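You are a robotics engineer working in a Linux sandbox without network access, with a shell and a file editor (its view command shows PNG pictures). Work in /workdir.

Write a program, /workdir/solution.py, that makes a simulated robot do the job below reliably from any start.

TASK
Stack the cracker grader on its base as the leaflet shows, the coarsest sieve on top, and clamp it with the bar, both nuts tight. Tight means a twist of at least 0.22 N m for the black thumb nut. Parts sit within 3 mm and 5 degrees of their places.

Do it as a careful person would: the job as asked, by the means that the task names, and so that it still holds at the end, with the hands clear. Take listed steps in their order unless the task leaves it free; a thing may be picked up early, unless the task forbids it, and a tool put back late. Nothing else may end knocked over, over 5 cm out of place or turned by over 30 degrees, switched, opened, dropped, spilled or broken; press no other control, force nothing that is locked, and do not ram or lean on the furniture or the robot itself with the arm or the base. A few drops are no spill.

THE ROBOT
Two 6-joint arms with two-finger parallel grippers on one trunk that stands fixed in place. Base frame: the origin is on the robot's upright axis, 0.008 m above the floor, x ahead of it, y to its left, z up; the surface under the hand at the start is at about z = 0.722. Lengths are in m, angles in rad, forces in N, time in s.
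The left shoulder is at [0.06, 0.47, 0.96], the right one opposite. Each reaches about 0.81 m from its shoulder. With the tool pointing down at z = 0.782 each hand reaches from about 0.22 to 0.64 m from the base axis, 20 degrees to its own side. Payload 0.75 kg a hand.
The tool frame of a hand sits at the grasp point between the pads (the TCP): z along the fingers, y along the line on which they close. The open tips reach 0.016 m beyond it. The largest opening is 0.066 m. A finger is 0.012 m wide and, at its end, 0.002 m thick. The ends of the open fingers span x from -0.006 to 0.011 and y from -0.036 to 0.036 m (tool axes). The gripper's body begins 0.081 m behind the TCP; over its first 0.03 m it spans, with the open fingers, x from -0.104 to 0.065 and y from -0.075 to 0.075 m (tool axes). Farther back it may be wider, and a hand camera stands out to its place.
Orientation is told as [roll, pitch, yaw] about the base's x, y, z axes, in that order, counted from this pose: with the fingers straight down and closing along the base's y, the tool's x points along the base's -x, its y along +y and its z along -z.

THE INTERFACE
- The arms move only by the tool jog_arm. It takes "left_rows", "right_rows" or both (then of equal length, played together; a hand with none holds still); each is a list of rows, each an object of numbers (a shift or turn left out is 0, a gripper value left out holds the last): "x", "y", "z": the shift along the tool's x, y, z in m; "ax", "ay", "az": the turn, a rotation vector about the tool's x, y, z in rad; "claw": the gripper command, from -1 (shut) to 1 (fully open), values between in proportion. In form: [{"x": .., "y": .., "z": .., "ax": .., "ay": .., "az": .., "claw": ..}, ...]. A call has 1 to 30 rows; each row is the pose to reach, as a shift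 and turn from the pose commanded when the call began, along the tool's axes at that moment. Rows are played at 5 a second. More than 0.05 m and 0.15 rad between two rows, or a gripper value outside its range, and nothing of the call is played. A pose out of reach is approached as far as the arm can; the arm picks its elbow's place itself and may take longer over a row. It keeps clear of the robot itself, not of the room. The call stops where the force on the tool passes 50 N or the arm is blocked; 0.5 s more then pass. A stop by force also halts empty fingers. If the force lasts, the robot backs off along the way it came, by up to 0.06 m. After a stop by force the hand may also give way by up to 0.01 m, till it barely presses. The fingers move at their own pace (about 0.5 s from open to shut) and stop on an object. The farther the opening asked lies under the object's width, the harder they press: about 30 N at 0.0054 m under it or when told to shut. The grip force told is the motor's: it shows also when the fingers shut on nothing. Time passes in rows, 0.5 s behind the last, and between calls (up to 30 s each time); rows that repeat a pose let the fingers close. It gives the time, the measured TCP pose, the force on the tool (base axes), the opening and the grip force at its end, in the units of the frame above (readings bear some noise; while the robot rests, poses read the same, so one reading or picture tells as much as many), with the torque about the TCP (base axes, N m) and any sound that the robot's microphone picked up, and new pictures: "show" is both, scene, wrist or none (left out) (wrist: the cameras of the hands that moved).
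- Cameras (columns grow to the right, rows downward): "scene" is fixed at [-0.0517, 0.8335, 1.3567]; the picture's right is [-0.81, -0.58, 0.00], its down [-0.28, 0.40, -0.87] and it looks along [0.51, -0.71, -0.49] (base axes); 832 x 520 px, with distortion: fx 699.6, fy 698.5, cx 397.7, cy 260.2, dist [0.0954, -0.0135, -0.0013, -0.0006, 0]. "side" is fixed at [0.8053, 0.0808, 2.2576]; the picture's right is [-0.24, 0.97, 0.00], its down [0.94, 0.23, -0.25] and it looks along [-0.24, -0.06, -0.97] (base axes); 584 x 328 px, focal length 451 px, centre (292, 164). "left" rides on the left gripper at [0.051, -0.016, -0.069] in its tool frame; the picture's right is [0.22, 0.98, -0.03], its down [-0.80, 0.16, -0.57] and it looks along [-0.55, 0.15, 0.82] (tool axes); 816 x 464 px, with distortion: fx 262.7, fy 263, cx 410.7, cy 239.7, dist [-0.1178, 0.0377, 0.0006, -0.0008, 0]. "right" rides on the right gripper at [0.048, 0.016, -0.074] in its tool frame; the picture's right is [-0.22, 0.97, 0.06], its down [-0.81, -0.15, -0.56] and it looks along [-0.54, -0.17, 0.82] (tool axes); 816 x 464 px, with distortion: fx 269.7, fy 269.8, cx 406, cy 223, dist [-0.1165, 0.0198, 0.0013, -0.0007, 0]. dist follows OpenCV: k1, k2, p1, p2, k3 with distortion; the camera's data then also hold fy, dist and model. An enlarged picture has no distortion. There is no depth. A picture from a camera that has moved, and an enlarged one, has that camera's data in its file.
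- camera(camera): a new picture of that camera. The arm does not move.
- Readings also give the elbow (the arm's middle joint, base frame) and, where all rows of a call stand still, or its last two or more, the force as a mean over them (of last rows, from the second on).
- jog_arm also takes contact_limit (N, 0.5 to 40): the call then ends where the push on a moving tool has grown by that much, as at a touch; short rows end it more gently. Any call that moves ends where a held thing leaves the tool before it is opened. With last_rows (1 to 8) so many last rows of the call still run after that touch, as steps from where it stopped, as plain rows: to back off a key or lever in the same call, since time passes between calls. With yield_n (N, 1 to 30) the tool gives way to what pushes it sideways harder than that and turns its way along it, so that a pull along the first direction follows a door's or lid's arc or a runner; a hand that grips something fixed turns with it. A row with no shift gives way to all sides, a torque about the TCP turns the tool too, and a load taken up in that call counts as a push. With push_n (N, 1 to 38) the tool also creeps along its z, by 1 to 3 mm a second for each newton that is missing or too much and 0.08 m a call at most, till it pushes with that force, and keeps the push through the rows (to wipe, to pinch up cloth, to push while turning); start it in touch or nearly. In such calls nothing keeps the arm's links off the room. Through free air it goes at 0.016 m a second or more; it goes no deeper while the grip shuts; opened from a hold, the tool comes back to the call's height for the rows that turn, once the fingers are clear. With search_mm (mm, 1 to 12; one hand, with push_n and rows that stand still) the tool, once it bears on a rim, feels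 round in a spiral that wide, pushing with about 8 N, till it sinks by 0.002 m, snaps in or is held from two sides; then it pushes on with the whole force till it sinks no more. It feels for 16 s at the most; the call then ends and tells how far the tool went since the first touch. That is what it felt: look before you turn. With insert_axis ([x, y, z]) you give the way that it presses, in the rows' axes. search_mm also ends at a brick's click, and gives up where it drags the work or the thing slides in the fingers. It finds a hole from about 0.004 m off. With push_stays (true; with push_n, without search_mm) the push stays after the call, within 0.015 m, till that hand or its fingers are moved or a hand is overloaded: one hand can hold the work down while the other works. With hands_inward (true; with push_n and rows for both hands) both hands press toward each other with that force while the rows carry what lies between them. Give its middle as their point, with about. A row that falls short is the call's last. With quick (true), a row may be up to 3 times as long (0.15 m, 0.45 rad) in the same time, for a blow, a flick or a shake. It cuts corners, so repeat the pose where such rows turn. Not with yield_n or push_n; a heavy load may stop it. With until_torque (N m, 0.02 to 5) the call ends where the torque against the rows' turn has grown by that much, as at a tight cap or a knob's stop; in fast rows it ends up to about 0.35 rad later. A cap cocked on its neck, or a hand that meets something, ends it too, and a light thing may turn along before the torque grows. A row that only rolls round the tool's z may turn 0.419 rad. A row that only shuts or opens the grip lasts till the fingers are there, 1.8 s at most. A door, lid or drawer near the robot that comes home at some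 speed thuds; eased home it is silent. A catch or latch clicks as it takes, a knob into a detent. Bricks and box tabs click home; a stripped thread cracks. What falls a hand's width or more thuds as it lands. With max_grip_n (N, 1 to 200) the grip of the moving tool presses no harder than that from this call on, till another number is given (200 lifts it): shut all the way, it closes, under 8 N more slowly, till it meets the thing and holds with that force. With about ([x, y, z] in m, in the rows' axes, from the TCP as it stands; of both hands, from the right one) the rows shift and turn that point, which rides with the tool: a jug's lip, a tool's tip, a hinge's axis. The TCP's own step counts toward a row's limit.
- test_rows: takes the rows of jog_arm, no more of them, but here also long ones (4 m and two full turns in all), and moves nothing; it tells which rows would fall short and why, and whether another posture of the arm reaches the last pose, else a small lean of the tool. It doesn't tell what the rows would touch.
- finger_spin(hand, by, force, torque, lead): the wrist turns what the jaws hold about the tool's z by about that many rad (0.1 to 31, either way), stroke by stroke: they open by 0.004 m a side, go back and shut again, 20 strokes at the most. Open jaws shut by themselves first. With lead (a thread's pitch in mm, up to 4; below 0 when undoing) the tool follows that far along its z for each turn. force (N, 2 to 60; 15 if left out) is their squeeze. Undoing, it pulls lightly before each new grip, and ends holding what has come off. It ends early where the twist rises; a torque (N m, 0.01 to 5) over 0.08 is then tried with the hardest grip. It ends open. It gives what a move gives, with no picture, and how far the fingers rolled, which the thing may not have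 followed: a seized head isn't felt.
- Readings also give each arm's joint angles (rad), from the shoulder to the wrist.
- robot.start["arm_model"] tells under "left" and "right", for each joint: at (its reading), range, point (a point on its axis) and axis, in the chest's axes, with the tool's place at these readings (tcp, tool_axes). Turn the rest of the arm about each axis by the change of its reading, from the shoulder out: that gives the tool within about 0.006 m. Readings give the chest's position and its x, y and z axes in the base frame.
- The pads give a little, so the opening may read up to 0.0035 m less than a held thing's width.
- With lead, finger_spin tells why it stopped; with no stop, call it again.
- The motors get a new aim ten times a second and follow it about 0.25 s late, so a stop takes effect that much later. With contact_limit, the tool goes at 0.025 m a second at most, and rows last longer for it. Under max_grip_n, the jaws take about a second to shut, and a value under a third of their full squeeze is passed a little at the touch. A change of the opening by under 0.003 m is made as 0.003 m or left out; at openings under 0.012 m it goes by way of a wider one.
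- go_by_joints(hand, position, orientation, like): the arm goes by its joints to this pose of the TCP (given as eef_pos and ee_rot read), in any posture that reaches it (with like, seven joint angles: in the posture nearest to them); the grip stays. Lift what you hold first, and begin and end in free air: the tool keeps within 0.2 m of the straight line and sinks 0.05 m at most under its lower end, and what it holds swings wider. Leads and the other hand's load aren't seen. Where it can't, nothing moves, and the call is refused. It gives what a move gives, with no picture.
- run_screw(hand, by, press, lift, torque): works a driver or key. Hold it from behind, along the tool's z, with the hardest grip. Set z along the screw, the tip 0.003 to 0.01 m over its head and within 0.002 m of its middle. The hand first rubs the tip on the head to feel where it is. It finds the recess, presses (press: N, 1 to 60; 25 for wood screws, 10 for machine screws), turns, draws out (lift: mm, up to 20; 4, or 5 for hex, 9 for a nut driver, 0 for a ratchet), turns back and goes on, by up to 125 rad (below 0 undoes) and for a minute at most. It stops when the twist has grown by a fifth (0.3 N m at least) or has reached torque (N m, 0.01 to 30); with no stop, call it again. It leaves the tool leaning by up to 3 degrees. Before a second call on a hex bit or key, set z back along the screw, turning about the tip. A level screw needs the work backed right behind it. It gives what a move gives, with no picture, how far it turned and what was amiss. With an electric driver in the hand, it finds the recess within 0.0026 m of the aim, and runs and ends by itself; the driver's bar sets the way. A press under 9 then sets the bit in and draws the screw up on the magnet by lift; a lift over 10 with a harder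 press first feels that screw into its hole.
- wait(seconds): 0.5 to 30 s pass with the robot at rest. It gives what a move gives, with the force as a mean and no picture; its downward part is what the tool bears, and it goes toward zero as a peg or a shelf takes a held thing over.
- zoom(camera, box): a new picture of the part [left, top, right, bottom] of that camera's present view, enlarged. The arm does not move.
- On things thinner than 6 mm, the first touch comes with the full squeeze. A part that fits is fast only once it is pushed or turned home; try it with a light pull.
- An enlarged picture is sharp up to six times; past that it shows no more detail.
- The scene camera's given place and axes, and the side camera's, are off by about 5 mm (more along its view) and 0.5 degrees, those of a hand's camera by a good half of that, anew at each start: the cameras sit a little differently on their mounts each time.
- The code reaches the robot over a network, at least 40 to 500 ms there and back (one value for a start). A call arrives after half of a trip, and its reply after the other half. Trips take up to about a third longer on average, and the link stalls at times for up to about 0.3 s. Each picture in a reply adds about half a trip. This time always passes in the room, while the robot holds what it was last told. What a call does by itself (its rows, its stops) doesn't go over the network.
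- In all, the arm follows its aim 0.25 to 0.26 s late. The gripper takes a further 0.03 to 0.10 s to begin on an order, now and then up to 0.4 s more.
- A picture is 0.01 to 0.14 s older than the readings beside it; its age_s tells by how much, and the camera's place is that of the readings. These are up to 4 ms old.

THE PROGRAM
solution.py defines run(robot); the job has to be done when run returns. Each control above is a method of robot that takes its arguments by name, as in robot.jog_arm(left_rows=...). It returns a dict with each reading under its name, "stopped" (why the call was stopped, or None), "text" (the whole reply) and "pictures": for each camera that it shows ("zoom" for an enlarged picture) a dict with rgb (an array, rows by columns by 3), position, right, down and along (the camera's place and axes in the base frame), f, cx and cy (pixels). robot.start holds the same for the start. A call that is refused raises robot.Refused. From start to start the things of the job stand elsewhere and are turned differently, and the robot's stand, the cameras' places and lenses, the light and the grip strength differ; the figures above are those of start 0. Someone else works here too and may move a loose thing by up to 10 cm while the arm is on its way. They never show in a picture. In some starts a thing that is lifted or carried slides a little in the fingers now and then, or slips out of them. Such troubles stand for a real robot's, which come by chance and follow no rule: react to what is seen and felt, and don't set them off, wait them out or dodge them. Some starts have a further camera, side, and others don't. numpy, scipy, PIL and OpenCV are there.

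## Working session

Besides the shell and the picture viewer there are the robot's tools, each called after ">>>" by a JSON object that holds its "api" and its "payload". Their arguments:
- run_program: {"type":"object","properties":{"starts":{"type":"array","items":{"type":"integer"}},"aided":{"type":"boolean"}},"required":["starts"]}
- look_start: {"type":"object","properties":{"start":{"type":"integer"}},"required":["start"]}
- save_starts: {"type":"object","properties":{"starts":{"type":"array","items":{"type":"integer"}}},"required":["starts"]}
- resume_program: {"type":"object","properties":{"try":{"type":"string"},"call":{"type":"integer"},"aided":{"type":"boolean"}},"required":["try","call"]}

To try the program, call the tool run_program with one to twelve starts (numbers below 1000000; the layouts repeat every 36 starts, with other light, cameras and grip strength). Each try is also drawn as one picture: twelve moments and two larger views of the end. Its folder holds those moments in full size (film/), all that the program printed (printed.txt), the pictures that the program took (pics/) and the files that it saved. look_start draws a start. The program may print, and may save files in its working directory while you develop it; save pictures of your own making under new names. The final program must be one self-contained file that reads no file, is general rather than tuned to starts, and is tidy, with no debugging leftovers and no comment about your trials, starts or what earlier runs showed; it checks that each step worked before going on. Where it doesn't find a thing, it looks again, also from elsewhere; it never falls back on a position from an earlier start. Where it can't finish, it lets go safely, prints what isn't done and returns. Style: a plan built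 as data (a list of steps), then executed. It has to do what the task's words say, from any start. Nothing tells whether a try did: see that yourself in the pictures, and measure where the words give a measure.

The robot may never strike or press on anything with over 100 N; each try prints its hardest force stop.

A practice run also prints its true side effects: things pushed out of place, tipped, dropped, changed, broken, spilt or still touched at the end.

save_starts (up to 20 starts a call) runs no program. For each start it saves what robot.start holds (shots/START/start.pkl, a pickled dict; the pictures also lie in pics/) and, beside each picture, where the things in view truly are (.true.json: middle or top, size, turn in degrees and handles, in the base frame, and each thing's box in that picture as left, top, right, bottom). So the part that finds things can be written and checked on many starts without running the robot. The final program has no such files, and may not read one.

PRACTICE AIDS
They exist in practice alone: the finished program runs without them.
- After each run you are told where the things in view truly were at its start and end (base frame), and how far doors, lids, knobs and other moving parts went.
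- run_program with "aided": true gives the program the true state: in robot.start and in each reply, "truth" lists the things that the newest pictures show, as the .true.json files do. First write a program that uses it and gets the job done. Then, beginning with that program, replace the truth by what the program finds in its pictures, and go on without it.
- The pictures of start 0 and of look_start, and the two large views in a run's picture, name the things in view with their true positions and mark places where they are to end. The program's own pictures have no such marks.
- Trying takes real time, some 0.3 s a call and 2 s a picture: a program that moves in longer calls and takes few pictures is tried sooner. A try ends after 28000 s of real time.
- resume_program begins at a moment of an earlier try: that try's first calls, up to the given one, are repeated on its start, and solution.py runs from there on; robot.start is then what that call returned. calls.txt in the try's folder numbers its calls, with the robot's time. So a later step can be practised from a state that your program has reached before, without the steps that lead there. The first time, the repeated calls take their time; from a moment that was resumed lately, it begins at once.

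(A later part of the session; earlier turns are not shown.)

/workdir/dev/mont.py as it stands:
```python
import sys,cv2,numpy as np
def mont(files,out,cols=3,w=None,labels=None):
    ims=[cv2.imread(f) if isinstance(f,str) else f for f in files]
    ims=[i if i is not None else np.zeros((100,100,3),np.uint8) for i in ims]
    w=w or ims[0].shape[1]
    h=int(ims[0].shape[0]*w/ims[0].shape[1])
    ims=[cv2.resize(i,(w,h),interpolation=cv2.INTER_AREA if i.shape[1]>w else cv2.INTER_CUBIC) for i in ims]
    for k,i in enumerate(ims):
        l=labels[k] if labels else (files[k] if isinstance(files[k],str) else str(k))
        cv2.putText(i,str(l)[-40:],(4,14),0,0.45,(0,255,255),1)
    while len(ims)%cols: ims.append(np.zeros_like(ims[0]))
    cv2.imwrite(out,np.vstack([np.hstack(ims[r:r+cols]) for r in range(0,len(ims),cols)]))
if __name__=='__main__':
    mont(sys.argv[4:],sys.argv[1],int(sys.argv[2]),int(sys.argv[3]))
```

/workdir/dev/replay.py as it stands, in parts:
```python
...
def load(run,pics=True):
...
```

```bash
cd /workdir && dev/lg 022_start0 | awk '/^ 373 641 wrench/,/^STEP 12/' | cut -c1-190;  dev/lg 022_start37 | awk '/^STEP 4/,0' | cut -c1-180 | grep -v -E " rec |swing 0.00|around|shut| lower " | awk '/swing/{n++; if($6>12 && n%6) next} {print}' | head -130;  dev/lg 022_start37 | tail -3
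```

```text
 373 641 wrench left sweep 50 lean 38 gap 8.5
 374 645 swing 0.87 left 36.8 open 27.0 T 0.06 0.06 [0. 1. 1.6] T(515 91 920 y119 t0)
 375 648 swing 0.00 left 36.8 open 38.0 T -0.15 -0.23 [-0.84 0.26 0.18] T(515 91 920 y118 t0)
 376 651 swing 0.87 left 36.0 open 26.7 T 0.09 0.09 [-0.1 1.2 0.3] T(515 91 920 y68 t0)
 377 654 swing 0.00 left 36.0 open 37.7 T -0.17 -0.24 [-0.11 -0.06 0.34] T(515 91 920 y68 t0)
 378 657 swing 0.87 left 35.1 open 27.2 T 0.04 0.03 [0.7 1. 0.2] T(515 91 920 y18 t0)
 379 660 swing 0.00 left 35.1 open 37.2 T -0.18 -0.25 [0.07 -0. -0.1 ] T(515 91 920 y18 t0)
 380 662 swing 0.52 left 34.6 open 27.1 T 0.19 0.21 [0.42 0.64 0.08] T(515 91 920 y-12 t0)
 385 666 gauge nut [0.51 0.96] base [0.1 0.6 0.1 -5.4] part [0.5 0.6 0.3 -2.7 -0.3 -0. ] miss [-0.2 0. 0.5 -2.3 -0.6 -0. ]
STEP 12 tighten the first nut 385 666 cpu 101
STEP 4 measure the base 53 139 cpu 69
 60 161 base [442.4 94.5 733.7] [0.15 0.08] 91.0 1.0564 T(441 96 843 y91 t0 s1.067)
STEP 5 set the pan on the base 60 161 cpu 70
 60 161 take pan left effort 0.56 lean 15
 82 200 gauge pan [0.62 0.72] base [0.1 1.9 0.4 3.8] part [1.7 0.7 0.1 -26.3 24.6 -0.1] miss [2.7 -1.8 14.9 -22.9 18.5 -0.2]
 83 202 settled [0. -0.6 0.9 -0.6 -1.1 -1.4]
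 84 204 down [0.1 -1.6 0.4 -3.4 -2.6 -1.4]
 86 204 gauge pan [0.68 0.7 ] base [0.2 -0.64 0.73 0.07] part [0.2 0.5 0.6 2. 2. 0. ] miss [0.14 -0.48 0.24 -0.59 -0.12 0. ]
 91 209 gauge pan [0.75 0.81] base [0.4 -0.3 0.4 1.9] part [-0.8 0.2 -0.4 -0.4 13.6 -0. ] miss [-1.1 0.4 -0.5 1.7 11. -0. ]
 91 209 fitted pan T(440 97 800 y152 t0) T(441 96 843 y91 t0 s1.067)
STEP 6 set the first sieve on the pan 91 209 cpu 72
 91 209 take fine sieve right effort 0.93 lean 22
 109 255 gauge fine sieve [0.78 0.93] base [-1. -1.2 0.1 -4.9] part [-0. -1. -0.8 -5.3 34.2 -0. ] miss [-0.2 0.1 12.8 -10.8 38.5 -0.2]
 113 260 settled [-0.2 -0.4 -0.1 -1.7 2.3 -2.4]
 114 262 down [-0.6 1.5 0.2 5.3 -0.6 -0.5]
 116 262 gauge fine sieve [0.77 0.94] base [0.1 0.4 0. -3.2] part [0. 0.4 0.2 2.2 -0.4 0. ] miss [-0.8 1.6 0.4 6.5 -1.2 -0. ]
 121 266 gauge fine sieve [0.78 0.81] base [-0.19 -0.09 -0.04 0.22] part [-0.3 -0.5 -0.7 -10.4 2.3 -0. ] miss [-1.2 2.2 -0.3 -2.1 0.7 0. ]
 121 266 fitted fine sieve T(439 98 830 y13 t0) T(441 96 843 y91 t0 s1.067)
STEP 7 set the second sieve on the first 121 266 cpu 74
 121 266 take medium sieve left effort 0.00 lean 0
 140 316 gauge medium sieve [0.82 0.94] base [0. 0.8 0.1 6.1] part [1. 0.3 -0.7 9.4 -0.9 -0. ] miss [-0.1 0.8 10.5 15.7 3.2 0. ]
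 144 321 settled [0.2 0.4 0.4 -1.7 -4.6 -7.7]
 145 322 down [0.8 -0.6 -0.1 -4.4 -2.5 6. ]
 147 322 gauge medium sieve [0.88 0.92] base [0.2 0.11 -0.16 -0.46] part [0.3 -0.1 0.7 -2.7 -6. 0. ] miss [0.9 -0.8 0.7 -6.9 -8.1 0. ]
 152 328 gauge medium sieve [0.88 0.88] base [0. 0.1 -0.1 -1.2] part [-0.5 0.5 -0.8 2.9 -1.7 0. ] miss [0.6 -0.5 -0.1 -4.6 -9.6 -0. ]
 152 328 fitted medium sieve T(442 96 860 y151 t0) T(441 96 843 y91 t0 s1.067)
STEP 8 set the coarse sieve on top 152 328 cpu 79
 152 328 take coarse sieve left effort 0.00 lean 0
 171 363 gauge coarse sieve [0.8 0.84] base [-0.7 1.5 0.1 -0.7] part [1. -0.4 0.2 -2.4 -0.7 -0. ] miss [0.6 -1.7 13. 0.8 4.8 -0. ]
 173 366 settled [0.2 -0. 0. 0.5 -3.2 -2.9]
 174 367 down [0.7 -1.1 0.1 -4.9 -4.4 0.7]
 176 367 gauge coarse sieve [0.77 0.86] base [-0.08 0.07 -0.11 0.04] part [-0.08 0.01 0.25 -0.36 0.06 0. ] miss [0.8 -1.3 0.5 -4.4 -3.8 0. ]
 181 373 gauge coarse sieve [0.82 0.83] base [-0.18 0.54 -0.1 -0.42] part [-1.8 0.6 0.1 0.8 3.4 -0. ] miss [-0.7 -1.1 0.7 -5.6 0.2 0. ]
 181 373 fitted coarse sieve T(439 99 890 y-105 t0) T(441 96 843 y91 t0 s1.067)
STEP 9 put the lid on 181 373 cpu 83
 181 373 take lid right effort 1.28 lean 38
 205 433 gauge lid [0.71 0.92] base [1. -2.4 0.2 0. ] part [0.1 -0.1 0.4 -5.9 -2.4 0. ] miss [-1.6 2.2 14.8 -9.7 2.2 0. ]
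 207 436 settled [0.3 0.1 -0.4 2.6 3.5 -0.7]
 208 438 down [2.6 1.7 6.7 15.9 -14.8 -3.2]
 210 438 gauge lid [0.78 0.89] base [-0.06 0.21 0.03 0.35] part [-0. 0.1 0.2 -11.6 3.5 -0. ] miss [2.5 1.7 6.9 3.6 -12.2 -0.1]
 215 443 gauge lid [0.76 0.95] base [-0.13 -0.3 -0.07 -0.34] part [-0.2 -0.3 0.2 -1.3 2.9 0. ] miss [-0.8 -1.5 12.8 -10.1 -1. 0. ]
 219 448 settled [0.4 -0.1 0.1 -1.2 3.2 6. ]
 220 450 down [3.8 2.2 6. 12.6 -20.8 7.8]
 222 450 gauge lid [0.81 0.91] base [0.25 0.38 0.03 0.42] part [-0.6 -0.8 -0.1 -28.4 7.8 -0. ] miss [2.9 1.1 5.9 -16.1 -13. 0.1]
 227 455 gauge lid [0.84 0.93] base [-0.43 0.13 0.16 -0.23] part [0.36 -0.04 0.09 0.82 0.22 0. ] miss [2.3 -0.7 14.7 -7.4 -2.7 0. ]
 238 467 settled [0.3 -0.1 0.2 10.7 -9.4 -0.3]
 239 468 down [0.1 0.7 0.4 3.5 -2.8 -0.1]
 241 468 gauge lid [0.78 0.95] base [0.11 -0.05 0.13 0.25] part [-0.08 0.29 0.12 0.47 0.48 -0. ] miss [-0.1 1.1 0.4 3.7 -2.2 -0. ]
 246 473 gauge lid [0.83 0.92] base [0.01 0.55 -0.04 0.37] part [0. -0.3 -1.7 -6.8 -0.4 0. ] miss [-0.8 0.1 -0.9 -4.2 -0.5 0. ]
 246 473 fitted lid T(440 97 915 y64 t0) T(441 96 843 y91 t0 s1.067)
STEP 10 lay the bar over the studs 246 473 cpu 88
 250 480 relay? direct 2.64 best 1.93 [0.39 -0.1 0.74]
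 250 480 take bar right effort 0.07 lean 0
Trouble at 'lay the bar over the studs': the bar is not where it was
 266 516 found bar [400.5 -138.6 743.3] 0.0 T(400 -138 748 y89 t0)
 270 526 relay? direct 2.43 best 1.93 [0.39 -0.09 0.74]
 270 526 take bar right effort 0.13 lean 0
 291 571 set down [386.9 -87.2 742.1] T(387 -88 748 y-39 t0)
 294 574 found bar [387.6 -87.6 741.5] 0.0 T(387 -88 748 y-39 t0)
 294 574 take bar left effort 1.00 lean 22
 317 632 gauge bar [0.83 0.86] base [0.2 0.3 -0.2 1.3] part [0.1 1.5 0.9 5.5 7. 4.8] miss [0.1 2. 29.3 11.5 6.3 4.3]
 326 642 settled [-0.1 0.2 0.3 -0.9 -3.5 1.7]
 327 643 down [-1.3 -0.3 17.1 -6.7 -3.8 -0.6]
 328 644 down [-0.7 -0.1 2.1 -6.3 -6.7 -2. ]
 330 644 gauge bar [0.82 0.82] base [-1.2 1.2 0.1 -3.2] part [-0.2 -0. -0.3 -0.8 -5.8 -1. ] miss [0.2 -1.3 1.7 -7.3 -12.9 0.2]
 335 650 gauge bar [0.89 0.88] base [0.04 -0.22 0.13 0.78] part [-0.1 0.3 -2.2 6.6 3.6 -2.6] miss [-0.5 -0.8 -0.7 -1. -6.7 -2.3]
 335 650 fitted bar T(440 97 936 y-89 t0) T(441 96 843 y91 t0 s1.067)
STEP 11 start the first nut 335 650 cpu 108
 339 659 relay? direct inf best 2.85 [0.4 -0.07 0.74]
 339 659 take nut right effort 0.19 lean 8
 363 707 set down [402.4 -72.7 742.9] T(402 -72 749 y56 t0)
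 366 712 found nut [402.5 -72.1 742.4] 0.0 T(402 -72 749 y56 t0)
 366 712 take nut left effort 1.87 lean 22
 392 778 gauge nut [0.76 0.97] base [0.7 -2.8 -0.6 -1.5] part [0.7 -0.1 2.1 -1.3 -0. -0. ] miss [-0.8 4. 11.7 -2.6 -0.3 0. ]
 394 781 settled [-0.1 0. -0.6 2. -1.4 2.1]
 395 782 down [0.3 0. 2.7 -3.9 -4.9 -0.6]
 397 782 gauge nut [0.92 0.89] base [0.3 0.2 0.3 2.3] part [-0.6 0.1 -2.7 2.2 4.1 -0. ] miss [-0.2 0.1 -0.4 -2.8 -0.1 0. ]
 397 782 wrench left sweep 130 lean 23 gap 8.3
 405 803 gauge nut [0.93 0.97] base [-0.2 0.2 0.2 -3.7] part [0.2 0.2 0.1 -3.2 -1.5 0. ] miss [-0. 0.2 -1.2 -3.3 -1.5 0. ]
STEP 12 tighten the first nut 405 803 cpu 116
 415 822 wrench left sweep 280 lean 0 gap 8.4
 429 916 swing 4.89 left 16.0 open 30.9 T 0.08 0.10 [0.34 0.53 0.09] T(439 186 953 y152 t0)
 433 942 swing 4.89 left 11.1 open 30.3 T 0.02 0.05 [0.77 0.35 0.14] T(439 186 952 y-128 t0)
 437 969 swing 4.89 left 6.2 open 30.3 T 0.04 0.07 [1.1 0.7 -0.2] T(439 186 951 y-46 t0)
 440 985 swing 0.25 left 6.0 open 30.6 T 0.09 0.13 [0.61 -0.39 -0.77] T(439 186 951 y-59 t0)
 441 986 swing 0.55 left 5.7 open 30.6 T 0.05 0.07 [0.42 -0.38 -0.5 ] T(439 186 951 y-76 t0)
 442 989 swing 0.25 left 5.7 open 40.8 T -0.01 -0.06 [-0.2 0.1 1.1] T(439 186 951 y-76 t0)
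 443 990 swing 0.55 left 5.7 open 40.8 T -0.02 -0.00 [-1.6 -1. -1.5] T(439 186 951 y-76 t0)
 443 990 twist 0.08
 444 992 swing 0.85 left 5.4 open 30.6 T 0.05 0.10 [-0.2 -1.2 -1.6] T(439 186 951 y-92 t0)
 445 994 swing 1.15 left 5.1 open 30.6 T 0.07 0.10 [-0.6 -0.9 -1.6] T(439 186 951 y-109 t0)
 446 996 swing 1.45 left 4.8 open 30.6 T 0.04 0.07 [-0.7 -0.7 -1.4] T(439 186 951 y-126 t0)
 447 998 swing 1.75 left 4.5 open 30.6 T 0.04 0.05 [-1. -0.4 -1.5] T(439 186 951 y-143 t0)
 448 1000 swing 2.05 left 4.2 open 30.6 T 0.05 0.06 [-1.1 -0.2 -1.3] T(439 186 951 y-160 t0)
 449 1001 swing 2.35 left 3.9 open 30.6 T 0.05 0.05 [-1.3 0.3 -1.5] T(439 186 951 y-177 t0)
 450 1003 swing 2.65 left 3.6 open 30.6 T 0.09 0.09 [-0.9 0.5 -1.6] T(439 186 951 y166 t0)
 451 1005 swing 2.95 left 3.3 open 30.6 T 0.10 0.09 [-0.6 0.8 -1.6] T(439 186 951 y148 t0)
 452 1007 swing 3.25 left 3.0 open 30.6 T 0.11 0.13 [-0.5 1.2 -1.7] T(439 186 951 y131 t0)
 453 1008 swing 3.55 left 2.7 open 30.6 T 0.08 0.11 [-0.1 1.1 -1.4] T(439 186 951 y114 t0)
 454 1010 swing 3.85 left 2.4 open 30.6 T 0.06 0.10 [0.2 1.5 -1.6] T(439 186 951 y97 t0)
 455 1012 swing 4.15 left 2.1 open 30.6 T 0.03 0.06 [0.4 1.2 -1.6] T(439 186 951 y80 t0)
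 456 1014 swing 4.45 left 1.8 open 30.6 T 0.10 0.13 [0.8 0.8 -1.5] T(439 186 950 y63 t0)
 457 1015 swing 4.75 left 1.5 open 30.6 T 0.07 0.10 [1. 0.7 -1.6] T(439 186 950 y46 t0)
 460 1030 swing 0.30 left 1.2 open 30.6 T 0.08 0.12 [0.67 -0.07 -0.06] T(439 186 950 y31 t0)
 461 1032 swing 0.60 left 0.9 open 30.6 T 0.04 0.06 [0.48 -0.21 -0.09] T(439 186 950 y13 t0)
 462 1034 swing 0.90 left 0.6 open 30.6 T 0.06 0.12 [0.6 -0.51 -0.04] T(439 186 950 y-4 t0)
 463 1036 swing 1.20 left 0.3 open 30.6 T 0.03 0.08 [0.3 -0.39 -0.08] T(439 186 950 y-21 t0)
 464 1037 swing 1.50 left -0.0 open 30.6 T 0.03 0.08 [0.03 -0.38 -0.02] T(439 186 950 y-38 t0)
 465 1039 swing 1.80 left -0.3 open 30.6 T 0.07 0.10 [-0.12 -0.5 0.07] T(439 186 950 y-55 t0)
 466 1041 swing 2.10 left -0.6 open 30.6 T 0.08 0.09 [-0.22 -0.45 -0.24] T(439 186 950 y-72 t0)
 467 1043 swing 2.40 left -0.9 open 30.6 T 0.10 0.10 [-0.51 -0.27 0.05] T(439 186 950 y-89 t0)
 468 1044 swing 2.70 left -1.2 open 30.6 T 0.10 0.08 [-0.42 -0.2 -0.35] T(439 186 950 y-107 t0)
 469 1046 swing 3.00 left -1.5 open 30.6 T 0.05 0.06 [-0.6 0.02 -0.35] T(439 186 950 y-124 t0)
 470 1048 swing 3.30 left -1.8 open 30.6 T 0.10 0.14 [-0.5 0.15 -0.57] T(439 186 950 y-141 t0)
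 471 1050 swing 3.60 left -2.1 open 30.6 T 0.05 0.05 [-0.39 0.11 -0.44] T(439 186 950 y-158 t0)
 472 1051 swing 3.90 left -2.4 open 30.6 T 0.13 0.16 [0.36 0.37 -0.56] T(440 186 950 y-175 t0)
 473 1053 swing 4.20 left -2.7 open 30.6 T 0.08 0.11 [0.19 0.62 -0.64] T(440 186 950 y168 t0)
 474 1055 swing 4.50 left -3.0 open 30.6 T 0.09 0.14 [0.6 0.69 -0.36] T(440 186 949 y151 t0)
 475 1057 swing 4.80 left -3.3 open 30.6 T 0.08 0.11 [0.71 0.78 -0.56] T(440 186 949 y134 t0)
 478 1072 swing 0.30 left -3.6 open 30.6 T 0.04 0.09 [1.3 0.1 0.4] T(440 186 949 y118 t0)
 479 1073 swing 0.60 left -3.9 open 30.6 T 0.04 0.06 [1.3 0.3 0.5] T(440 186 949 y101 t0)
 480 1075 swing 0.90 left -4.2 open 30.6 T 0.05 0.06 [0.91 0.15 0.69] T(440 186 949 y84 t0)
 481 1077 swing 1.20 left -4.5 open 30.6 T 0.18 0.25 [1.1 -0.2 0.4] T(440 186 949 y68 t0)
 482 1079 swing 0.90 left -4.5 open 40.8 T -0.04 -0.06 [-0.8 -1.8 0.5] T(440 186 949 y67 t0)
 483 1081 swing 1.20 left -4.5 open 40.8 T 0.08 0.12 [-1.2 -0.5 -1. ] T(440 186 949 y67 t0)
 483 1081 twist 0.13
 484 1083 swing 1.50 left -4.8 open 30.6 T 0.63 0.66 [-1.1 -1. -1. ] T(440 186 949 y53 t0)
 485 1085 swing 1.20 left -4.8 open 41.8 T -0.02 -0.05 [-0.2 -1.6 -0.9] T(440 186 949 y53 t0)
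 486 1087 swing 1.50 left -4.8 open 41.8 T 0.04 0.06 [-1.8 -1.1 -0. ] T(440 186 949 y53 t0)
 486 1087 twist 0.61
 703 1578 found nut [444.1 -219.7 742.8] 0.0 T(445 -219 749 y-175 t0)
real time 2213.1728081703186 cpu 188.071677716
707 1598.0 s jog_arm
```

```bash
cd /workdir && cat dev/replay.py; cat > dev/trace.py <<'E'
import pickle,sys,numpy as np
def calls(run):
    f=open(f'/workdir/runs/{run}/rec.pkl','rb'); st=pickle.load(f); out=[]
    while 1:
        try: c=pickle.load(f)
        except EOFError: break
        if not isinstance(c[2],str): out.append(c)
    return st,out
if __name__=='__main__':
    st,C=calls(sys.argv[1]); last=None
    for i,(n,kw,r) in enumerate(C):
        T={t['name']:t for t in r.get('truth') or []}
        if 'grader base' not in T: continue
        b=np.array(T['grader base']['centre']); s='base %d %d y%d '%(b[0]*1000+.5,b[1]*1000+.5,T['grader base']['yaw'])
        for k in ('crumb pan','fine sieve','medium sieve','coarse sieve','grader lid','clamp bar'):
            if k in T:
                d=(np.array(T[k]['centre'])-b)*1000
                if np.hypot(*d[:2])<6: s+=' %s(%d,%d,%d)'%(k.split()[0][:3],*np.round(d))
        if s!=last: print(i+1,s)
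        last=s
E
python3 dev/trace.py 022_start37 | awk '$1<340 || $1>478' | head -75; python3 - <<'E'
import sys; sys.path.insert(0,'/workdir/dev')
from trace import calls
st,C=calls('022_start37'); r=C[483][2]
print([k for k in r]); print([t for t in r['truth'] if 'nut' in t['name'] or 'lid'==t['name'][-3:]]); print(r['text'][:900])
E
```

```text
import pickle,glob,cv2,numpy as np,os,sys
np.set_printoptions(precision=2,suppress=True,linewidth=220)
def load(run,pics=True):
    d=run if os.path.isdir(run) else glob.glob(f'/workdir/runs/{run}*')[0]
    f=open(d+'/rec.pkl','rb'); start=pickle.load(f); calls=[]
    while True:
        try: calls.append(pickle.load(f))
        except Exception: break
    files=sorted([x for x in glob.glob(d+'/pics/*.png')],key=lambda x:int(os.path.basename(x).split('_')[0]))
    P=[p for c in calls if not isinstance(c[2],str) for p in c[2]['pictures'].values()]
    files=[x for x in files if not os.path.basename(x).startswith('000_')]
    files=files[-len(P):] if len(files)>len(P)+1 else files
    for p,x in zip(P,files):
        p['file']=x
        if pics: p['rgb']=cv2.imread(x)[...,::-1].copy()
    return start,calls
class Replay:
    class Refused(Exception): pass
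    def __init__(s,run):
        s.start,s.calls=load(run,False); s.n=0; s.truth=s.start.get('truth'); s.last=s.start
    def __getattr__(s,name):
        def call(**kw):
            if s.n>=len(s.calls): raise SystemExit('replay ended')
            n,k,r=s.calls[s.n]; s.n+=1
            if n!=name: raise SystemExit(f'replay diverged at {s.n}: {n} vs {name}')
            if isinstance(r,str): raise s.Refused(r)
            r=dict(r); r['pictures']={c:dict(p,rgb=cv2.imread(p['file'])[...,::-1].copy()) for c,p in r['pictures'].items()}
            if 'truth' in r: s.truth=r['truth']
            if 'time' in r: s.last=r
            return r
        return call
    def true(s,name): return [(t['centre'],t['yaw'],t['tilt']) for t in s.truth or [] if name in t['name'] and 'yaw' in t]
1 base 441 96 y91 
76 base 441 96 y91  cru(2,0,-19)
78 base 441 96 y91  cru(2,1,-28)
83 base 441 96 y91  cru(-1,2,-33)
84 base 441 96 y91  cru(-1,1,-42)
88 base 441 96 y91  cru(-1,1,-43)
104 base 441 96 y91  cru(-1,1,-43) fin(0,-1,10)
106 base 441 96 y91  cru(-1,1,-43) fin(-1,-1,0)
110 base 441 96 y91  cru(-1,0,-43) fin(-2,-2,-8)
112 base 441 96 y91  cru(-1,0,-43) fin(-2,-1,-6)
113 base 441 96 y91  cru(-1,0,-43) fin(-1,-1,-3)
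114 base 441 96 y91  cru(-1,0,-43) fin(-2,1,-12)
117 base 441 96 y91  cru(-1,1,-43) fin(-2,1,-12)
118 base 441 96 y91  cru(-1,1,-43) fin(-2,2,-13)
135 base 441 96 y91  cru(-1,1,-43) fin(-2,2,-13) med(-2,1,37)
137 base 441 96 y91  cru(-1,1,-43) fin(-2,2,-13) med(0,2,28)
141 base 441 96 y91  cru(-1,1,-43) fin(-2,2,-13) med(-1,2,23)
142 base 441 96 y91  cru(-1,1,-43) fin(-2,2,-13) med(-1,1,27)
143 base 441 96 y91  cru(-1,1,-43) fin(-2,2,-13) med(1,2,27)
144 base 441 96 y91  cru(-1,1,-43) fin(-2,2,-13) med(0,1,27)
145 base 441 96 y91  cru(-1,1,-43) fin(0,0,-13) med(1,0,18)
149 base 441 96 y91  cru(-1,1,-43) fin(0,0,-13) med(1,0,17)
166 base 441 96 y91  cru(-1,1,-43) fin(0,0,-13) med(1,0,17) coa(-1,1,66)
168 base 441 96 y91  cru(-1,1,-43) fin(0,0,-13) med(1,0,17) coa(0,2,60)
172 base 441 96 y91  cru(-1,1,-43) fin(0,0,-13) med(1,0,17) coa(-1,3,54)
173 base 441 96 y91  cru(-1,1,-43) fin(0,0,-13) med(1,0,17) coa(-1,3,56)
174 base 441 96 y91  cru(-1,1,-43) fin(0,1,-13) med(0,2,17) coa(0,2,47)
178 base 441 96 y91  cru(-1,1,-43) fin(-1,1,-13) med(-1,2,17) coa(-2,3,47)
200 base 441 96 y91  cru(-1,1,-43) fin(-1,1,-13) med(-1,2,17) coa(-2,3,47) gra(-4,0,86)
202 base 441 96 y91  cru(-1,1,-43) fin(-1,1,-13) med(-1,2,17) coa(-2,3,47) gra(-2,2,88)
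203 base 441 96 y91  cru(-1,1,-43) fin(-1,1,-13) med(-1,2,17) coa(-2,3,47) gra(-2,2,87)
206 base 441 96 y91  cru(-1,1,-43) fin(-1,1,-13) med(-1,2,17) coa(-2,3,47) gra(0,0,81)
207 base 441 96 y91  cru(-1,1,-43) fin(-1,1,-13) med(-1,2,17) coa(-2,3,47) gra(0,0,82)
208 base 441 96 y91  cru(-1,1,-43) fin(-1,1,-13) med(-1,2,17) coa(-2,3,47) gra(2,1,80)
210 base 441 96 y91  cru(-1,1,-43) fin(-1,1,-13) med(-1,2,17) coa(-2,3,47) gra(2,1,79)
211 base 441 96 y91  cru(-1,1,-43) fin(-1,1,-13) med(-1,2,17) coa(-2,3,47) gra(3,1,88)
212 base 441 96 y91  cru(-1,1,-43) fin(-1,1,-13) med(-1,2,17) coa(-2,3,47) gra(-1,-2,85)
216 base 441 96 y91  cru(-1,1,-43) fin(-1,1,-13) med(-1,2,17) coa(-2,3,47) gra(-1,0,84)
217 base 441 96 y91  cru(-1,1,-43) fin(-1,1,-13) med(-1,2,17) coa(-2,3,47) gra(0,-1,80)
218 base 441 96 y91  cru(-1,1,-43) fin(-1,1,-13) med(-1,2,17) coa(-2,3,47) gra(-1,-1,81)
219 base 441 96 y91  cru(-1,1,-43) fin(-1,1,-13) med(-1,2,17) coa(-2,3,47) gra(0,-1,82)
220 base 441 96 y91  cru(-1,1,-43) fin(-1,1,-13) med(-1,2,17) coa(-2,3,47) gra(3,1,79)
223 base 441 96 y91  cru(-1,1,-43) fin(-1,1,-13) med(-1,2,17) coa(-2,3,47) gra(4,2,88)
224 base 441 96 y91  cru(-1,1,-43) fin(-1,1,-13) med(-1,2,17) coa(-2,3,47) gra(2,-1,87)
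228 base 441 96 y91  cru(-1,1,-43) fin(-1,1,-13) med(-1,2,17) coa(-2,3,47) gra(1,0,85)
229 base 441 96 y91  cru(-1,1,-43) fin(-1,1,-13) med(-1,2,17) coa(-2,3,47) gra(-1,1,85)
230 base 441 96 y91  cru(-1,1,-43) fin(-1,1,-13) med(-1,2,17) coa(-2,3,47) gra(-1,0,81)
231 base 441 96 y91  cru(-1,1,-43) fin(-1,1,-13) med(-1,2,17) coa(-2,3,47) gra(0,-1,82)
232 base 441 96 y91  cru(-1,1,-43) fin(-1,1,-13) med(-1,2,17) coa(-2,3,47) gra(0,0,83)
233 base 441 96 y91  cru(-1,1,-43) fin(-1,1,-13) med(-1,2,17) coa(-2,3,47) gra(0,0,82)
235 base 441 96 y91  cru(-1,1,-43) fin(-1,1,-13) med(-1,2,17) coa(-2,3,47) gra(0,-2,82)
236 base 441 96 y91  cru(-1,1,-43) fin(-1,1,-13) med(-1,2,17) coa(-2,3,47) gra(0,0,83)
238 base 441 96 y91  cru(-1,1,-43) fin(-1,1,-13) med(-1,2,17) coa(-2,3,47) gra(0,0,82)
239 base 441 96 y91  cru(-1,1,-43) fin(-1,1,-13) med(-1,2,17) coa(-1,1,47) gra(0,1,73)
242 base 441 96 y91  cru(-1,1,-43) fin(-1,1,-13) med(-1,2,17) coa(-1,1,47) gra(-1,1,73)
243 base 441 96 y91  cru(-1,1,-43) fin(-1,1,-13) med(-1,2,17) coa(-1,1,47) gra(-1,1,72)
309 base 441 96 y91  cru(-1,1,-43) fin(-1,1,-13) med(-1,2,17) coa(-1,1,47) gra(-1,1,72) cla(-1,0,125)
311 base 441 96 y91  cru(-1,1,-43) fin(-1,1,-13) med(-1,2,17) coa(-1,1,47) gra(-1,1,72) cla(0,3,122)
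318 base 441 96 y91  cru(-1,1,-43) fin(-1,1,-13) med(-1,2,17) coa(-1,1,47) gra(-1,1,72) cla(0,2,118)
319 base 441 96 y91  cru(-1,1,-43) fin(-1,1,-13) med(-1,2,17) coa(-1,1,47) gra(-1,1,72) cla(0,1,117)
320 base 441 96 y91  cru(-1,1,-43) fin(-1,1,-13) med(-1,2,17) coa(-1,1,47) gra(-1,1,72) cla(-1,1,118)
321 base 441 96 y91  cru(-1,1,-43) fin(-1,1,-13) med(-1,2,17) coa(-1,1,47) gra(-1,1,72) cla(0,0,119)
322 base 441 96 y91  cru(-1,1,-43) fin(-1,1,-13) med(-1,2,17) coa(-1,1,47) gra(-1,1,72) cla(-1,0,119)
323 base 441 96 y91  cru(-1,1,-43) fin(-1,1,-13) med(-1,2,17) coa(-1,1,47) gra(-1,1,72) cla(0,2,119)
324 base 441 96 y91  cru(-1,1,-43) fin(-1,1,-13) med(-1,2,17) coa(-1,1,47) gra(-1,1,72) cla(0,2,118)
326 base 441 96 y91  cru(-1,1,-43) fin(-1,1,-13) med(-1,2,17) coa(-1,1,47) gra(-1,1,72) cla(0,1,118)
327 base 441 96 y91  cru(-1,1,-43) fin(-1,1,-13) med(-1,2,17) coa(-1,1,47) gra(-1,1,72) cla(-1,1,110)
328 base 441 96 y91  cru(-1,1,-43) fin(-1,1,-13) med(-1,2,17) coa(-1,1,47) gra(-1,1,72) cla(-1,1,95)
332 base 441 96 y91  cru(-1,1,-43) fin(-1,1,-13) med(-1,2,17) coa(-1,1,47) gra(-1,1,72) cla(-1,1,93)
484 base 441 97 y91  cru(0,0,-43) fin(-1,1,-13) med(-2,2,17) coa(-2,1,47) gra(-1,0,72) cla(0,1,93)
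535 base 441 97 y91  cru(0,0,-43) fin(-1,1,-13) med(-2,2,17) coa(-2,1,47) gra(-1,0,72) cla(0,0,93)
568 base 442 97 y91  cru(0,-1,-43) fin(0,-2,-13) med(0,-3,17) coa(0,-4,47) gra(0,-5,72) cla(-1,0,93)
574 base 442 96 y91  cru(0,-1,-43) fin(0,-1,-13) med(0,-2,17) coa(-1,-4,47) gra(0,-4,72) cla(-1,1,93)
584 base 441 94 y89  cru(0,-1,-43) fin(-1,-2,-13) med(-1,-3,17) coa(-1,-4,47) gra(-1,-5,72) cla(-1,0,93)
605 base 441 94 y89  cru(-1,-1,-43) fin(0,-2,-13) med(-1,-2,17) coa(-1,-4,47) gra(-1,-4,72) cla(-1,0,93)
['stopped', 'text', 'time', 'left_eef_pos', 'left_ee_rot', 'left_force', 'left_torque', 'left_grip_width', 'left_gripper_force', 'left_joint angles', 'left_elbow', 'right_eef_pos', 'right_ee_rot', 'right_force', 'right_torque', 'right_grip_width', 'right_gripper_force', 'right_joint angles', 'right_elbow', "left joints allow a turn about the tool's z of", 'chest position', 'chest axes', 'truth', 'pictures']
[{'name': 'grader lid', 'centre': [0.44, 0.097, 0.915], 'size': [0.133, 0.133, 0.028], 'yaw': 64.0, 'tilt': 0, 'foot_top_z': [0.901, 0.929]}, {'name': 'black thumb nut', 'centre': [0.44, 0.186, 0.949], 'size': [0.032, 0.032, 0.014], 'yaw': 53.0, 'tilt': 0, 'foot_top_z': [0.942, 0.956]}, {'name': 'black thumb nut', 'centre': [0.44, -0.221, 0.749], 'size': [0.032, 0.032, 0.014], 'yaw': 175.0, 'tilt': 0, 'foot_top_z': [0.742, 0.756]}]
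time: 1083.2
left_eef_pos: [0.4411, 0.1891, 0.9626]
left_ee_rot: [0.007, 0.033, 0.327]
left_force: [-15.6, 11.1, -0.6]
left_torque: [-0.23, -0.43, 0.63]
left_grip_width: 0.0306
left_gripper_force: 32.9
left_joint angles: [0.625, 0.44, 0.0, 1.278, 0.023, 1.45, 0.948]
left_elbow: [0.207, 0.364, 1.206]
right_eef_pos: [0.3355, -0.5, 1.0547]
right_ee_rot: [-0.053, -0.121, -0.114]
right_force: [10.4, 0.2, 3.4]
right_torque: [-0.08, -0.24, -0.01]
right_grip_width: 0.0445
right_gripper_force: 0.1
right_joint angles: [-0.066, -0.347, 0.0, 1.951, -0.058, 1.421, 0.054]
right_elbow: [0.0141, -0.467, 1.2621]
left joints allow a turn about the tool's z of: [3.84, -2.094]
chest position: [-0.0001, -0.0, 0.96]
chest axes: [[1.0, 0.0, 0.0001], [0.0, 1.0, 0.0], [-0.0001, 0.0, 1.0]]
```

```bash
cd /workdir && python3 dev/trace.py 022_start0 | awk '$1>285' | awk 'NR%2==0' | head -24; dev/lg 022_start37 | awk '/^ 397 782 wrench/,/^ 417/' | cut -c1-150; dev/lg 022_start37 | awk '/^ 486 1087 twist/,0' | cut -c1-170 | head -48
```

```text
290 base 515 11 y-88  cru(1,0,-38) fin(0,0,15) med(0,0,-11) coa(0,0,42) gra(1,0,64) cla(1,0,82)
353 base 516 12 y-88  cru(0,0,-38) fin(1,0,15) med(0,0,-11) coa(0,0,42) gra(1,0,64) cla(1,-1,82)
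371 base 517 12 y-88  cru(0,-1,-38) fin(1,0,15) med(0,0,-11) coa(0,0,42) gra(1,-1,64) cla(1,-1,82)
378 base 517 11 y-89  cru(0,0,-38) fin(1,0,15) med(1,1,-11) coa(1,1,42) gra(2,0,64) cla(1,0,82)
395 base 517 12 y-89  cru(0,-1,-38) fin(1,0,15) med(1,0,-11) coa(1,0,42) gra(2,0,64) cla(1,-1,82)
401 base 517 12 y-89  cru(0,0,-38) fin(1,0,15) med(1,0,-11) coa(1,0,42) gra(2,0,64) cla(1,0,82)
409 base 517 12 y-88  cru(0,0,-38) fin(1,1,15) med(0,1,-11) coa(1,1,42) gra(2,0,64) cla(1,0,82)
413 base 517 13 y-88  cru(0,-1,-38) fin(1,0,15) med(0,0,-11) coa(1,0,42) gra(2,0,64) cla(1,-1,82)
419 base 517 13 y-88  cru(0,0,-38) fin(1,0,15) med(0,0,-11) coa(0,0,42) gra(1,0,64) cla(1,-1,82)
423 base 517 13 y-88  cru(0,0,-38) fin(1,0,15) med(0,0,-11) coa(0,0,42) gra(1,0,64) cla(1,0,82)
427 base 517 14 y-88  cru(0,-1,-38) fin(1,0,15) med(0,0,-11) coa(1,0,42) gra(2,-1,64) cla(1,-1,82)
429 base 517 14 y-88  cru(0,-1,-38) fin(1,0,15) med(0,0,-11) coa(1,0,42) gra(2,-1,64) cla(1,-1,82)
433 base 517 14 y-88  cru(-1,-1,-38) fin(0,0,15) med(0,0,-11) coa(0,0,42) gra(1,0,64) cla(0,-1,82)
437 base 517 14 y-88  cru(0,0,-38) fin(1,0,15) med(1,0,-11) coa(1,0,42) gra(2,0,64) cla(1,-1,82)
439 base 517 14 y-88  cru(0,0,-38) fin(1,0,15) med(1,0,-11) coa(1,0,42) gra(2,0,64) cla(1,-1,82)
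455 base 517 14 y-88  cru(0,0,-38) fin(1,0,15) med(1,0,-11) coa(1,0,42) gra(2,0,64) cla(1,-1,82)
459 base 517 14 y-89  cru(0,0,-38) fin(1,1,15) med(1,1,-11) coa(1,1,42) gra(2,1,64) cla(1,0,82)
463 base 511 15 y-96  cru(0,0,-38) fin(1,0,15) med(0,0,-11) coa(1,0,42) gra(3,0,64) cla(0,-1,82)
466 base 480 15 y-116  cru(0,0,-38) fin(1,0,15) med(1,0,-11) coa(2,0,42) gra(3,-1,64) cla(1,-1,82)
 397 782 wrench left sweep 130 lean 23 gap 8.3
 398 789 swing 2.27 left 29.9 open 29.9 T 0.07 0.11 [0. -0.8 1.7] T(438 186 958 y-124 t0)
 399 796 swing 0.00 left 29.9 open 41.1 T -0.10 -0.19 [2.2 -0. 1.1] T(438 186 958 y-124 t0)
 400 799 swing 0.87 left 29.0 open 30.6 T 0.21 0.31 [0. -1.3 1.4] T(439 186 958 y-171 t0)
 405 803 gauge nut [0.93 0.97] base [-0.2 0.2 0.2 -3.7] part [0.2 0.2 0.1 -3.2 -1.5 0. ] miss [-0. 0.2 -1.2 -3.3 -1.5 0. ]
STEP 12 tighten the first nut 405 803 cpu 116
 409 815 rec nut 1 [-0.18 -0.03 0.9 0. 0. 0. ] out 0.47 match 0.96 black
 414 820 rec nut 1 [0.05 -0.33 -0.01 0. 0. 0. ] out 0.39 match 0.98 black
 415 822 around nut [-0.5 -0.3 -0.1 1.7 -4.3 -1. ]
 415 822 wrench left sweep 280 lean 0 gap 8.4
 417 835 swing 4.89 left 30.7 open 30.9 T 0.07 0.10 [0.21 0.5 -0.51] T(439 186 957 y-91 t0)
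 486 1087 twist 0.61
 496 1116 rec base 3 [1.2 0.1 -0.1 -3.8 1.1 -2.2] out 0.26 match 0.85 pale
 496 1116 base [443. 95.1 735.3] [0.14 0.06] 90.7 1.0564 T(441 97 843 y91 t0 s1.067)
 503 1140 gauge nut [0.55 0.99] base [-1.2 -0.6 -0.3 2.6] part [-1.4 0.1 -0.4 -2.3 -0.3 0. ] miss [0.1 0.7 -0.1 -2.3 -0.4 0. ]
 503 1140 tightened 0.61 z 196.24 T(440 186 949 y53 t0) T(441 97 843 y91 t0 s1.067)
STEP 13 start the second nut 503 1140 cpu 120
 503 1140 take nut right effort 0.91 lean 30
 506 1148 rec nut 1 [0.84 -0.07 -0.14 0. 0. 0. ] out 0.51 match 0.99 black
 512 1155 rec nut 1 [-0.2 -0.05 -0.32 0. 0. 0. ] out 0.44 match 0.98 black
 517 1160 around nut [0.3 0.4 0.5 -8.3 -0.4 -2.6]
 518 1161 shut 30.6
 520 1163 rec nut 1 [0.7 0.1 -0.5 1.9 -3.3 0. ] out 0.49 match 0.98 black
 523 1171 rec nut 1 [0.2 -0.3 0.4 1.3 0.1 0. ] out 0.39 match 0.96 black
 531 1204 gauge nut [0.9 0.98] base [0.5 1.4 0.3 0.3] part [0.2 -0.4 1.5 -3.9 -8.5 0. ] miss [-1.9 -2.8 8.3 -7.5 -4.7 0. ]
 539 1213 settled [-0.2 0. 0.4 6.6 1.3 2.8]
 540 1214 down [0.7 0.4 1.6 7.6 -3.7 -1.5]
 542 1214 gauge nut [0.01 0.96] base [0.5 0.1 -0.1 3. ] part [-0.3 -0.3 -1.5 -5.7 -6.5 0. ] miss [-0.3 -0.1 0.2 2.1 -10.2 -0. ]
 542 1214 gauge nut [0.01 0.96] base [0.5 0. -0.1 3. ] part [-0.4 -0.5 -1.4 -7.8 -4.7 0. ] miss [-0.5 -0.2 0.3 0.1 -8.4 0. ]
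Trouble at 'start the second nut': the nut and the base are not seen where they should be
 554 1246 rec base 3 [-0.3 -0.9 -1. 3. 2.1 -1.5] out 0.30 match 0.79 pale
 554 1246 base [442.1 94.9 734.3] [0.25 -0.07] 90.8 1.0564 T(441 97 843 y91 t0 s1.067)
 556 1248 rec nut 1 [0.1 0.6 -1.6 1.2 -0. 0. ] out 0.38 match 0.96 black
 565 1288 gauge nut [0.86 0.98] base [-0.6 0.2 -0.5 1.1] part [-0.3 -0.5 0.2 -7.1 -1.9 -0. ] miss [-0.6 -1.2 13. -8. 1.2 0. ]
 577 1301 settled [0.1 0.3 0.1 0.1 9.2 5.5]
 578 1302 down [-0.1 0.6 2.2 5.9 2.5 -10.6]
 580 1302 gauge nut [0.02 0.95] base [-0.03 0.38 0.04 0.23] part [0.1 -0.4 -0.3 -16.5 -7. 0. ] miss [0. -0.2 1.8 -10.3 -4.3 0.1]
 580 1302 gauge nut [0.02 0.95] base [-0.02 0.33 0.04 0.25] part [0. -0.5 -0.3 -19.2 -7.1 0.2] miss [-0. -0.3 1.9 -13. -4.4 0.1]
Trouble at 'start the second nut': the nut and the base are not seen where they should be
 592 1336 rec base 3 [-0.4 -3.3 -0. 0.7 -1.1 -34.2] out 0.26 match 0.81 pale
 592 1336 base [441.1 91.9 733.8] [0.18 -0.14] 88.9 1.0564 T(441 94 843 y89 t0 s1.067)
 594 1339 rec nut 1 [0.3 0.2 -0.8 3.1 -1.3 -0. ] out 0.37 match 0.90 black
 602 1374 gauge nut [0.92 0.98] base [0.5 1.1 0.3 1.4] part [-0.3 0.2 -0.7 9.3 -0.5 0. ] miss [-2.4 -1.5 6.9 10.1 4.4 -0. ]
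 615 1388 settled [0.1 0.2 0.7 -9.5 1.7 1.4]
 616 1389 down [-1.1 0.4 0.8 3.1 1.5 2. ]
 618 1389 gauge nut [0.05 0.97] base [0.6 -0.1 -0.1 1.3] part [0.1 -0.2 0.9 -5.6 -7.2 0. ] miss [-1.7 0.2 1.7 -2.1 -5.3 0. ]
 618 1389 gauge nut [0.05 0.97] base [0.6 -0.2 -0.1 1.3] part [-0.1 -0.3 0.9 -6.2 -5.7 0. ] miss [-1.9 0.2 1.7 -2.6 -3.9 0. ]
Trouble at 'start the second nut': the nut and the base are not seen where they should be
 630 1430 rec base 3 [-1.2 -5.3 -0.4 -1.4 -0.6 -20.7] out 0.22 match 0.81 pale
 630 1430 base [440.4 87.6 733.6] [0.17 -0.02] 87.8 1.0564 T(439 90 843 y88 t0 s1.067)
 632 1433 rec nut 1 [0.4 0.3 1. 3. 1. 0. ] out 0.38 match 0.94 black
 640 1464 gauge nut [0.91 0.98] base [-0.2 1.4 0.3 1.4] part [-0.3 -0.5 -0.4 7. -10.8 -0. ] miss [-0.6 -2.1 5.9 5.7 -7.3 -0. ]
 642 1467 settled [-0. -0.1 -0.1 4.2 -2.5 -1.4]
 643 1468 down [-0.3 -0.2 1.5 0.4 -3.5 6.6]
 645 1468 gauge nut [0.06 0.97] base [0.59 0.14 0.04 -0.29] part [0. 0.2 0.1 -6.3 -1.8 0. ] miss [-0.9 -0.1 1.6 -6.3 -5.4 0. ]
 645 1468 gauge nut [0.06 0.97] base [0.61 0.08 0.04 -0.25] part [-0.2 0.2 0.2 -7. 3.2 0.1] miss [-1.1 -0.1 1.7 -7. -0.4 0. ]
Trouble at 'start the second nut': the nut and the base are not seen where they should be
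 657 1501 rec base 3 [-1.2 -3.3 -0.4 2.6 -0.2 -6.9] out 0.26 match 0.82 pale
 657 1501 base [439.1 85.7 733.5] [0.15 -0.14] 87.5 1.0564 T(438 88 843 y88 t0 s1.067)
```

```bash
cd /workdir/runs/022_start37 && python3 ../../dev/mont.py /tmp/m.png 1 1800 d0531*.jpg d0503*.jpg; python3 ../../dev/mont.py /tmp/m2.png 1 1400 $(ls d0542*.jpg | head -1) d0397*.jpg; python3 - <<'E'
import sys; sys.path.insert(0,'/workdir/dev')
from trace import *
st,C=calls('022_start37')
for i in range(528,548):
    n,kw,r=C[i]
    if n!='jog_arm': continue
    T=r['truth']; b=[t for t in T if t['name']=='grader base'][0]; nu=min([t for t in T if 'nut' in t['name']],key=lambda t:t['centre'][1])
    print(i+1,[k[:1] for k in kw],len(list(kw.values())[0]),r['right_eef_pos'],r['right_joint angles'],r['right_force'],b['centre'],nu['centre'])
E
```

```text
529 ['l'] 20 [0.439, 0.0082, 0.9787] [0.855, 0.59, 0.0, 1.061, 0.168, 1.0, -0.44] [0.1, 1.0, 4.2] [0.441, 0.097, 0.843] [0.441, 0.005, 0.965]
532 ['r'] 2 [0.4424, 0.0107, 0.976] [0.852, 0.602, 0.0, 1.051, 0.171, 0.991, -0.433] [-8.0, -9.1, -0.5] [0.441, 0.097, 0.843] [0.445, 0.007, 0.962]
533 ['r'] 1 [0.4416, 0.0106, 0.9733] [0.85, 0.606, 0.0, 1.051, 0.18, 0.995, -0.435] [-6.6, -7.2, 0.0] [0.441, 0.097, 0.843] [0.444, 0.007, 0.96]
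534 ['r'] 1 [0.4417, 0.0108, 0.9734] [0.85, 0.606, 0.0, 1.052, 0.182, 0.993, -0.447] [3.2, 4.4, 5.8] [0.441, 0.097, 0.843] [0.444, 0.008, 0.96]
535 ['r'] 1 [0.4411, 0.0109, 0.972] [0.852, 0.606, 0.0, 1.054, 0.178, 0.991, -0.445] [5.5, 5.4, -0.4] [0.441, 0.097, 0.843] [0.443, 0.007, 0.958]
536 ['r'] 1 [0.441, 0.011, 0.9721] [0.855, 0.606, 0.0, 1.054, 0.169, 0.99, -0.431] [7.6, 7.5, -3.1] [0.441, 0.097, 0.843] [0.443, 0.007, 0.958]
537 ['r'] 1 [0.441, 0.011, 0.9721] [0.853, 0.606, 0.0, 1.056, 0.173, 0.99, -0.438] [13.4, 14.7, -1.7] [0.441, 0.097, 0.843] [0.443, 0.007, 0.958]
538 ['r'] 1 [0.4413, 0.0107, 0.9723] [0.852, 0.606, 0.0, 1.056, 0.176, 0.99, -0.445] [10.8, 14.2, -0.2] [0.441, 0.097, 0.843] [0.444, 0.007, 0.958]
539 ['r'] 1 [0.4408, 0.0107, 0.9743] [0.852, 0.6, 0.0, 1.061, 0.185, 0.984, -0.445] [17.2, 20.5, 2.5] [0.441, 0.097, 0.843] [0.443, 0.008, 0.96]
540 ['r'] 2 [0.4415, 0.0111, 0.972] [0.852, 0.6, 0.0, 1.07, 0.18, 0.972, -0.445] [7.2, 5.8, 13.0] [0.441, 0.097, 0.843] [0.444, 0.008, 0.958]
543 ['l'] 1 [0.4415, 0.0111, 0.972] [0.852, 0.6, 0.0, 1.07, 0.18, 0.972, -0.445] [6.1, 4.6, 11.7] [0.441, 0.097, 0.843] [0.444, 0.008, 0.958]
544 ['l'] 1 [0.4414, 0.0112, 0.972] [0.852, 0.6, 0.0, 1.07, 0.18, 0.972, -0.445] [6.2, 4.9, 11.5] [0.441, 0.097, 0.843] [0.444, 0.008, 0.958]
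545 ['r'] 1 [0.4414, 0.0112, 0.972] [0.852, 0.6, 0.0, 1.07, 0.18, 0.972, -0.445] [5.9, 6.1, 11.5] [0.441, 0.097, 0.843] [0.444, 0.008, 0.958]
546 ['r'] 5 [0.4411, 0.0113, 1.0015] [0.853, 0.592, 0.0, 0.986, 0.168, 1.061, -0.426] [-0.9, -0.5, -8.7] [0.441, 0.097, 0.843] [0.443, 0.008, 0.988]
547 ['l'] 8 [0.4411, 0.0113, 1.0016] [0.853, 0.592, 0.0, 0.986, 0.168, 1.061, -0.426] [-0.5, -1.6, -8.4] [0.441, 0.097, 0.843] [0.443, 0.008, 0.988]
```

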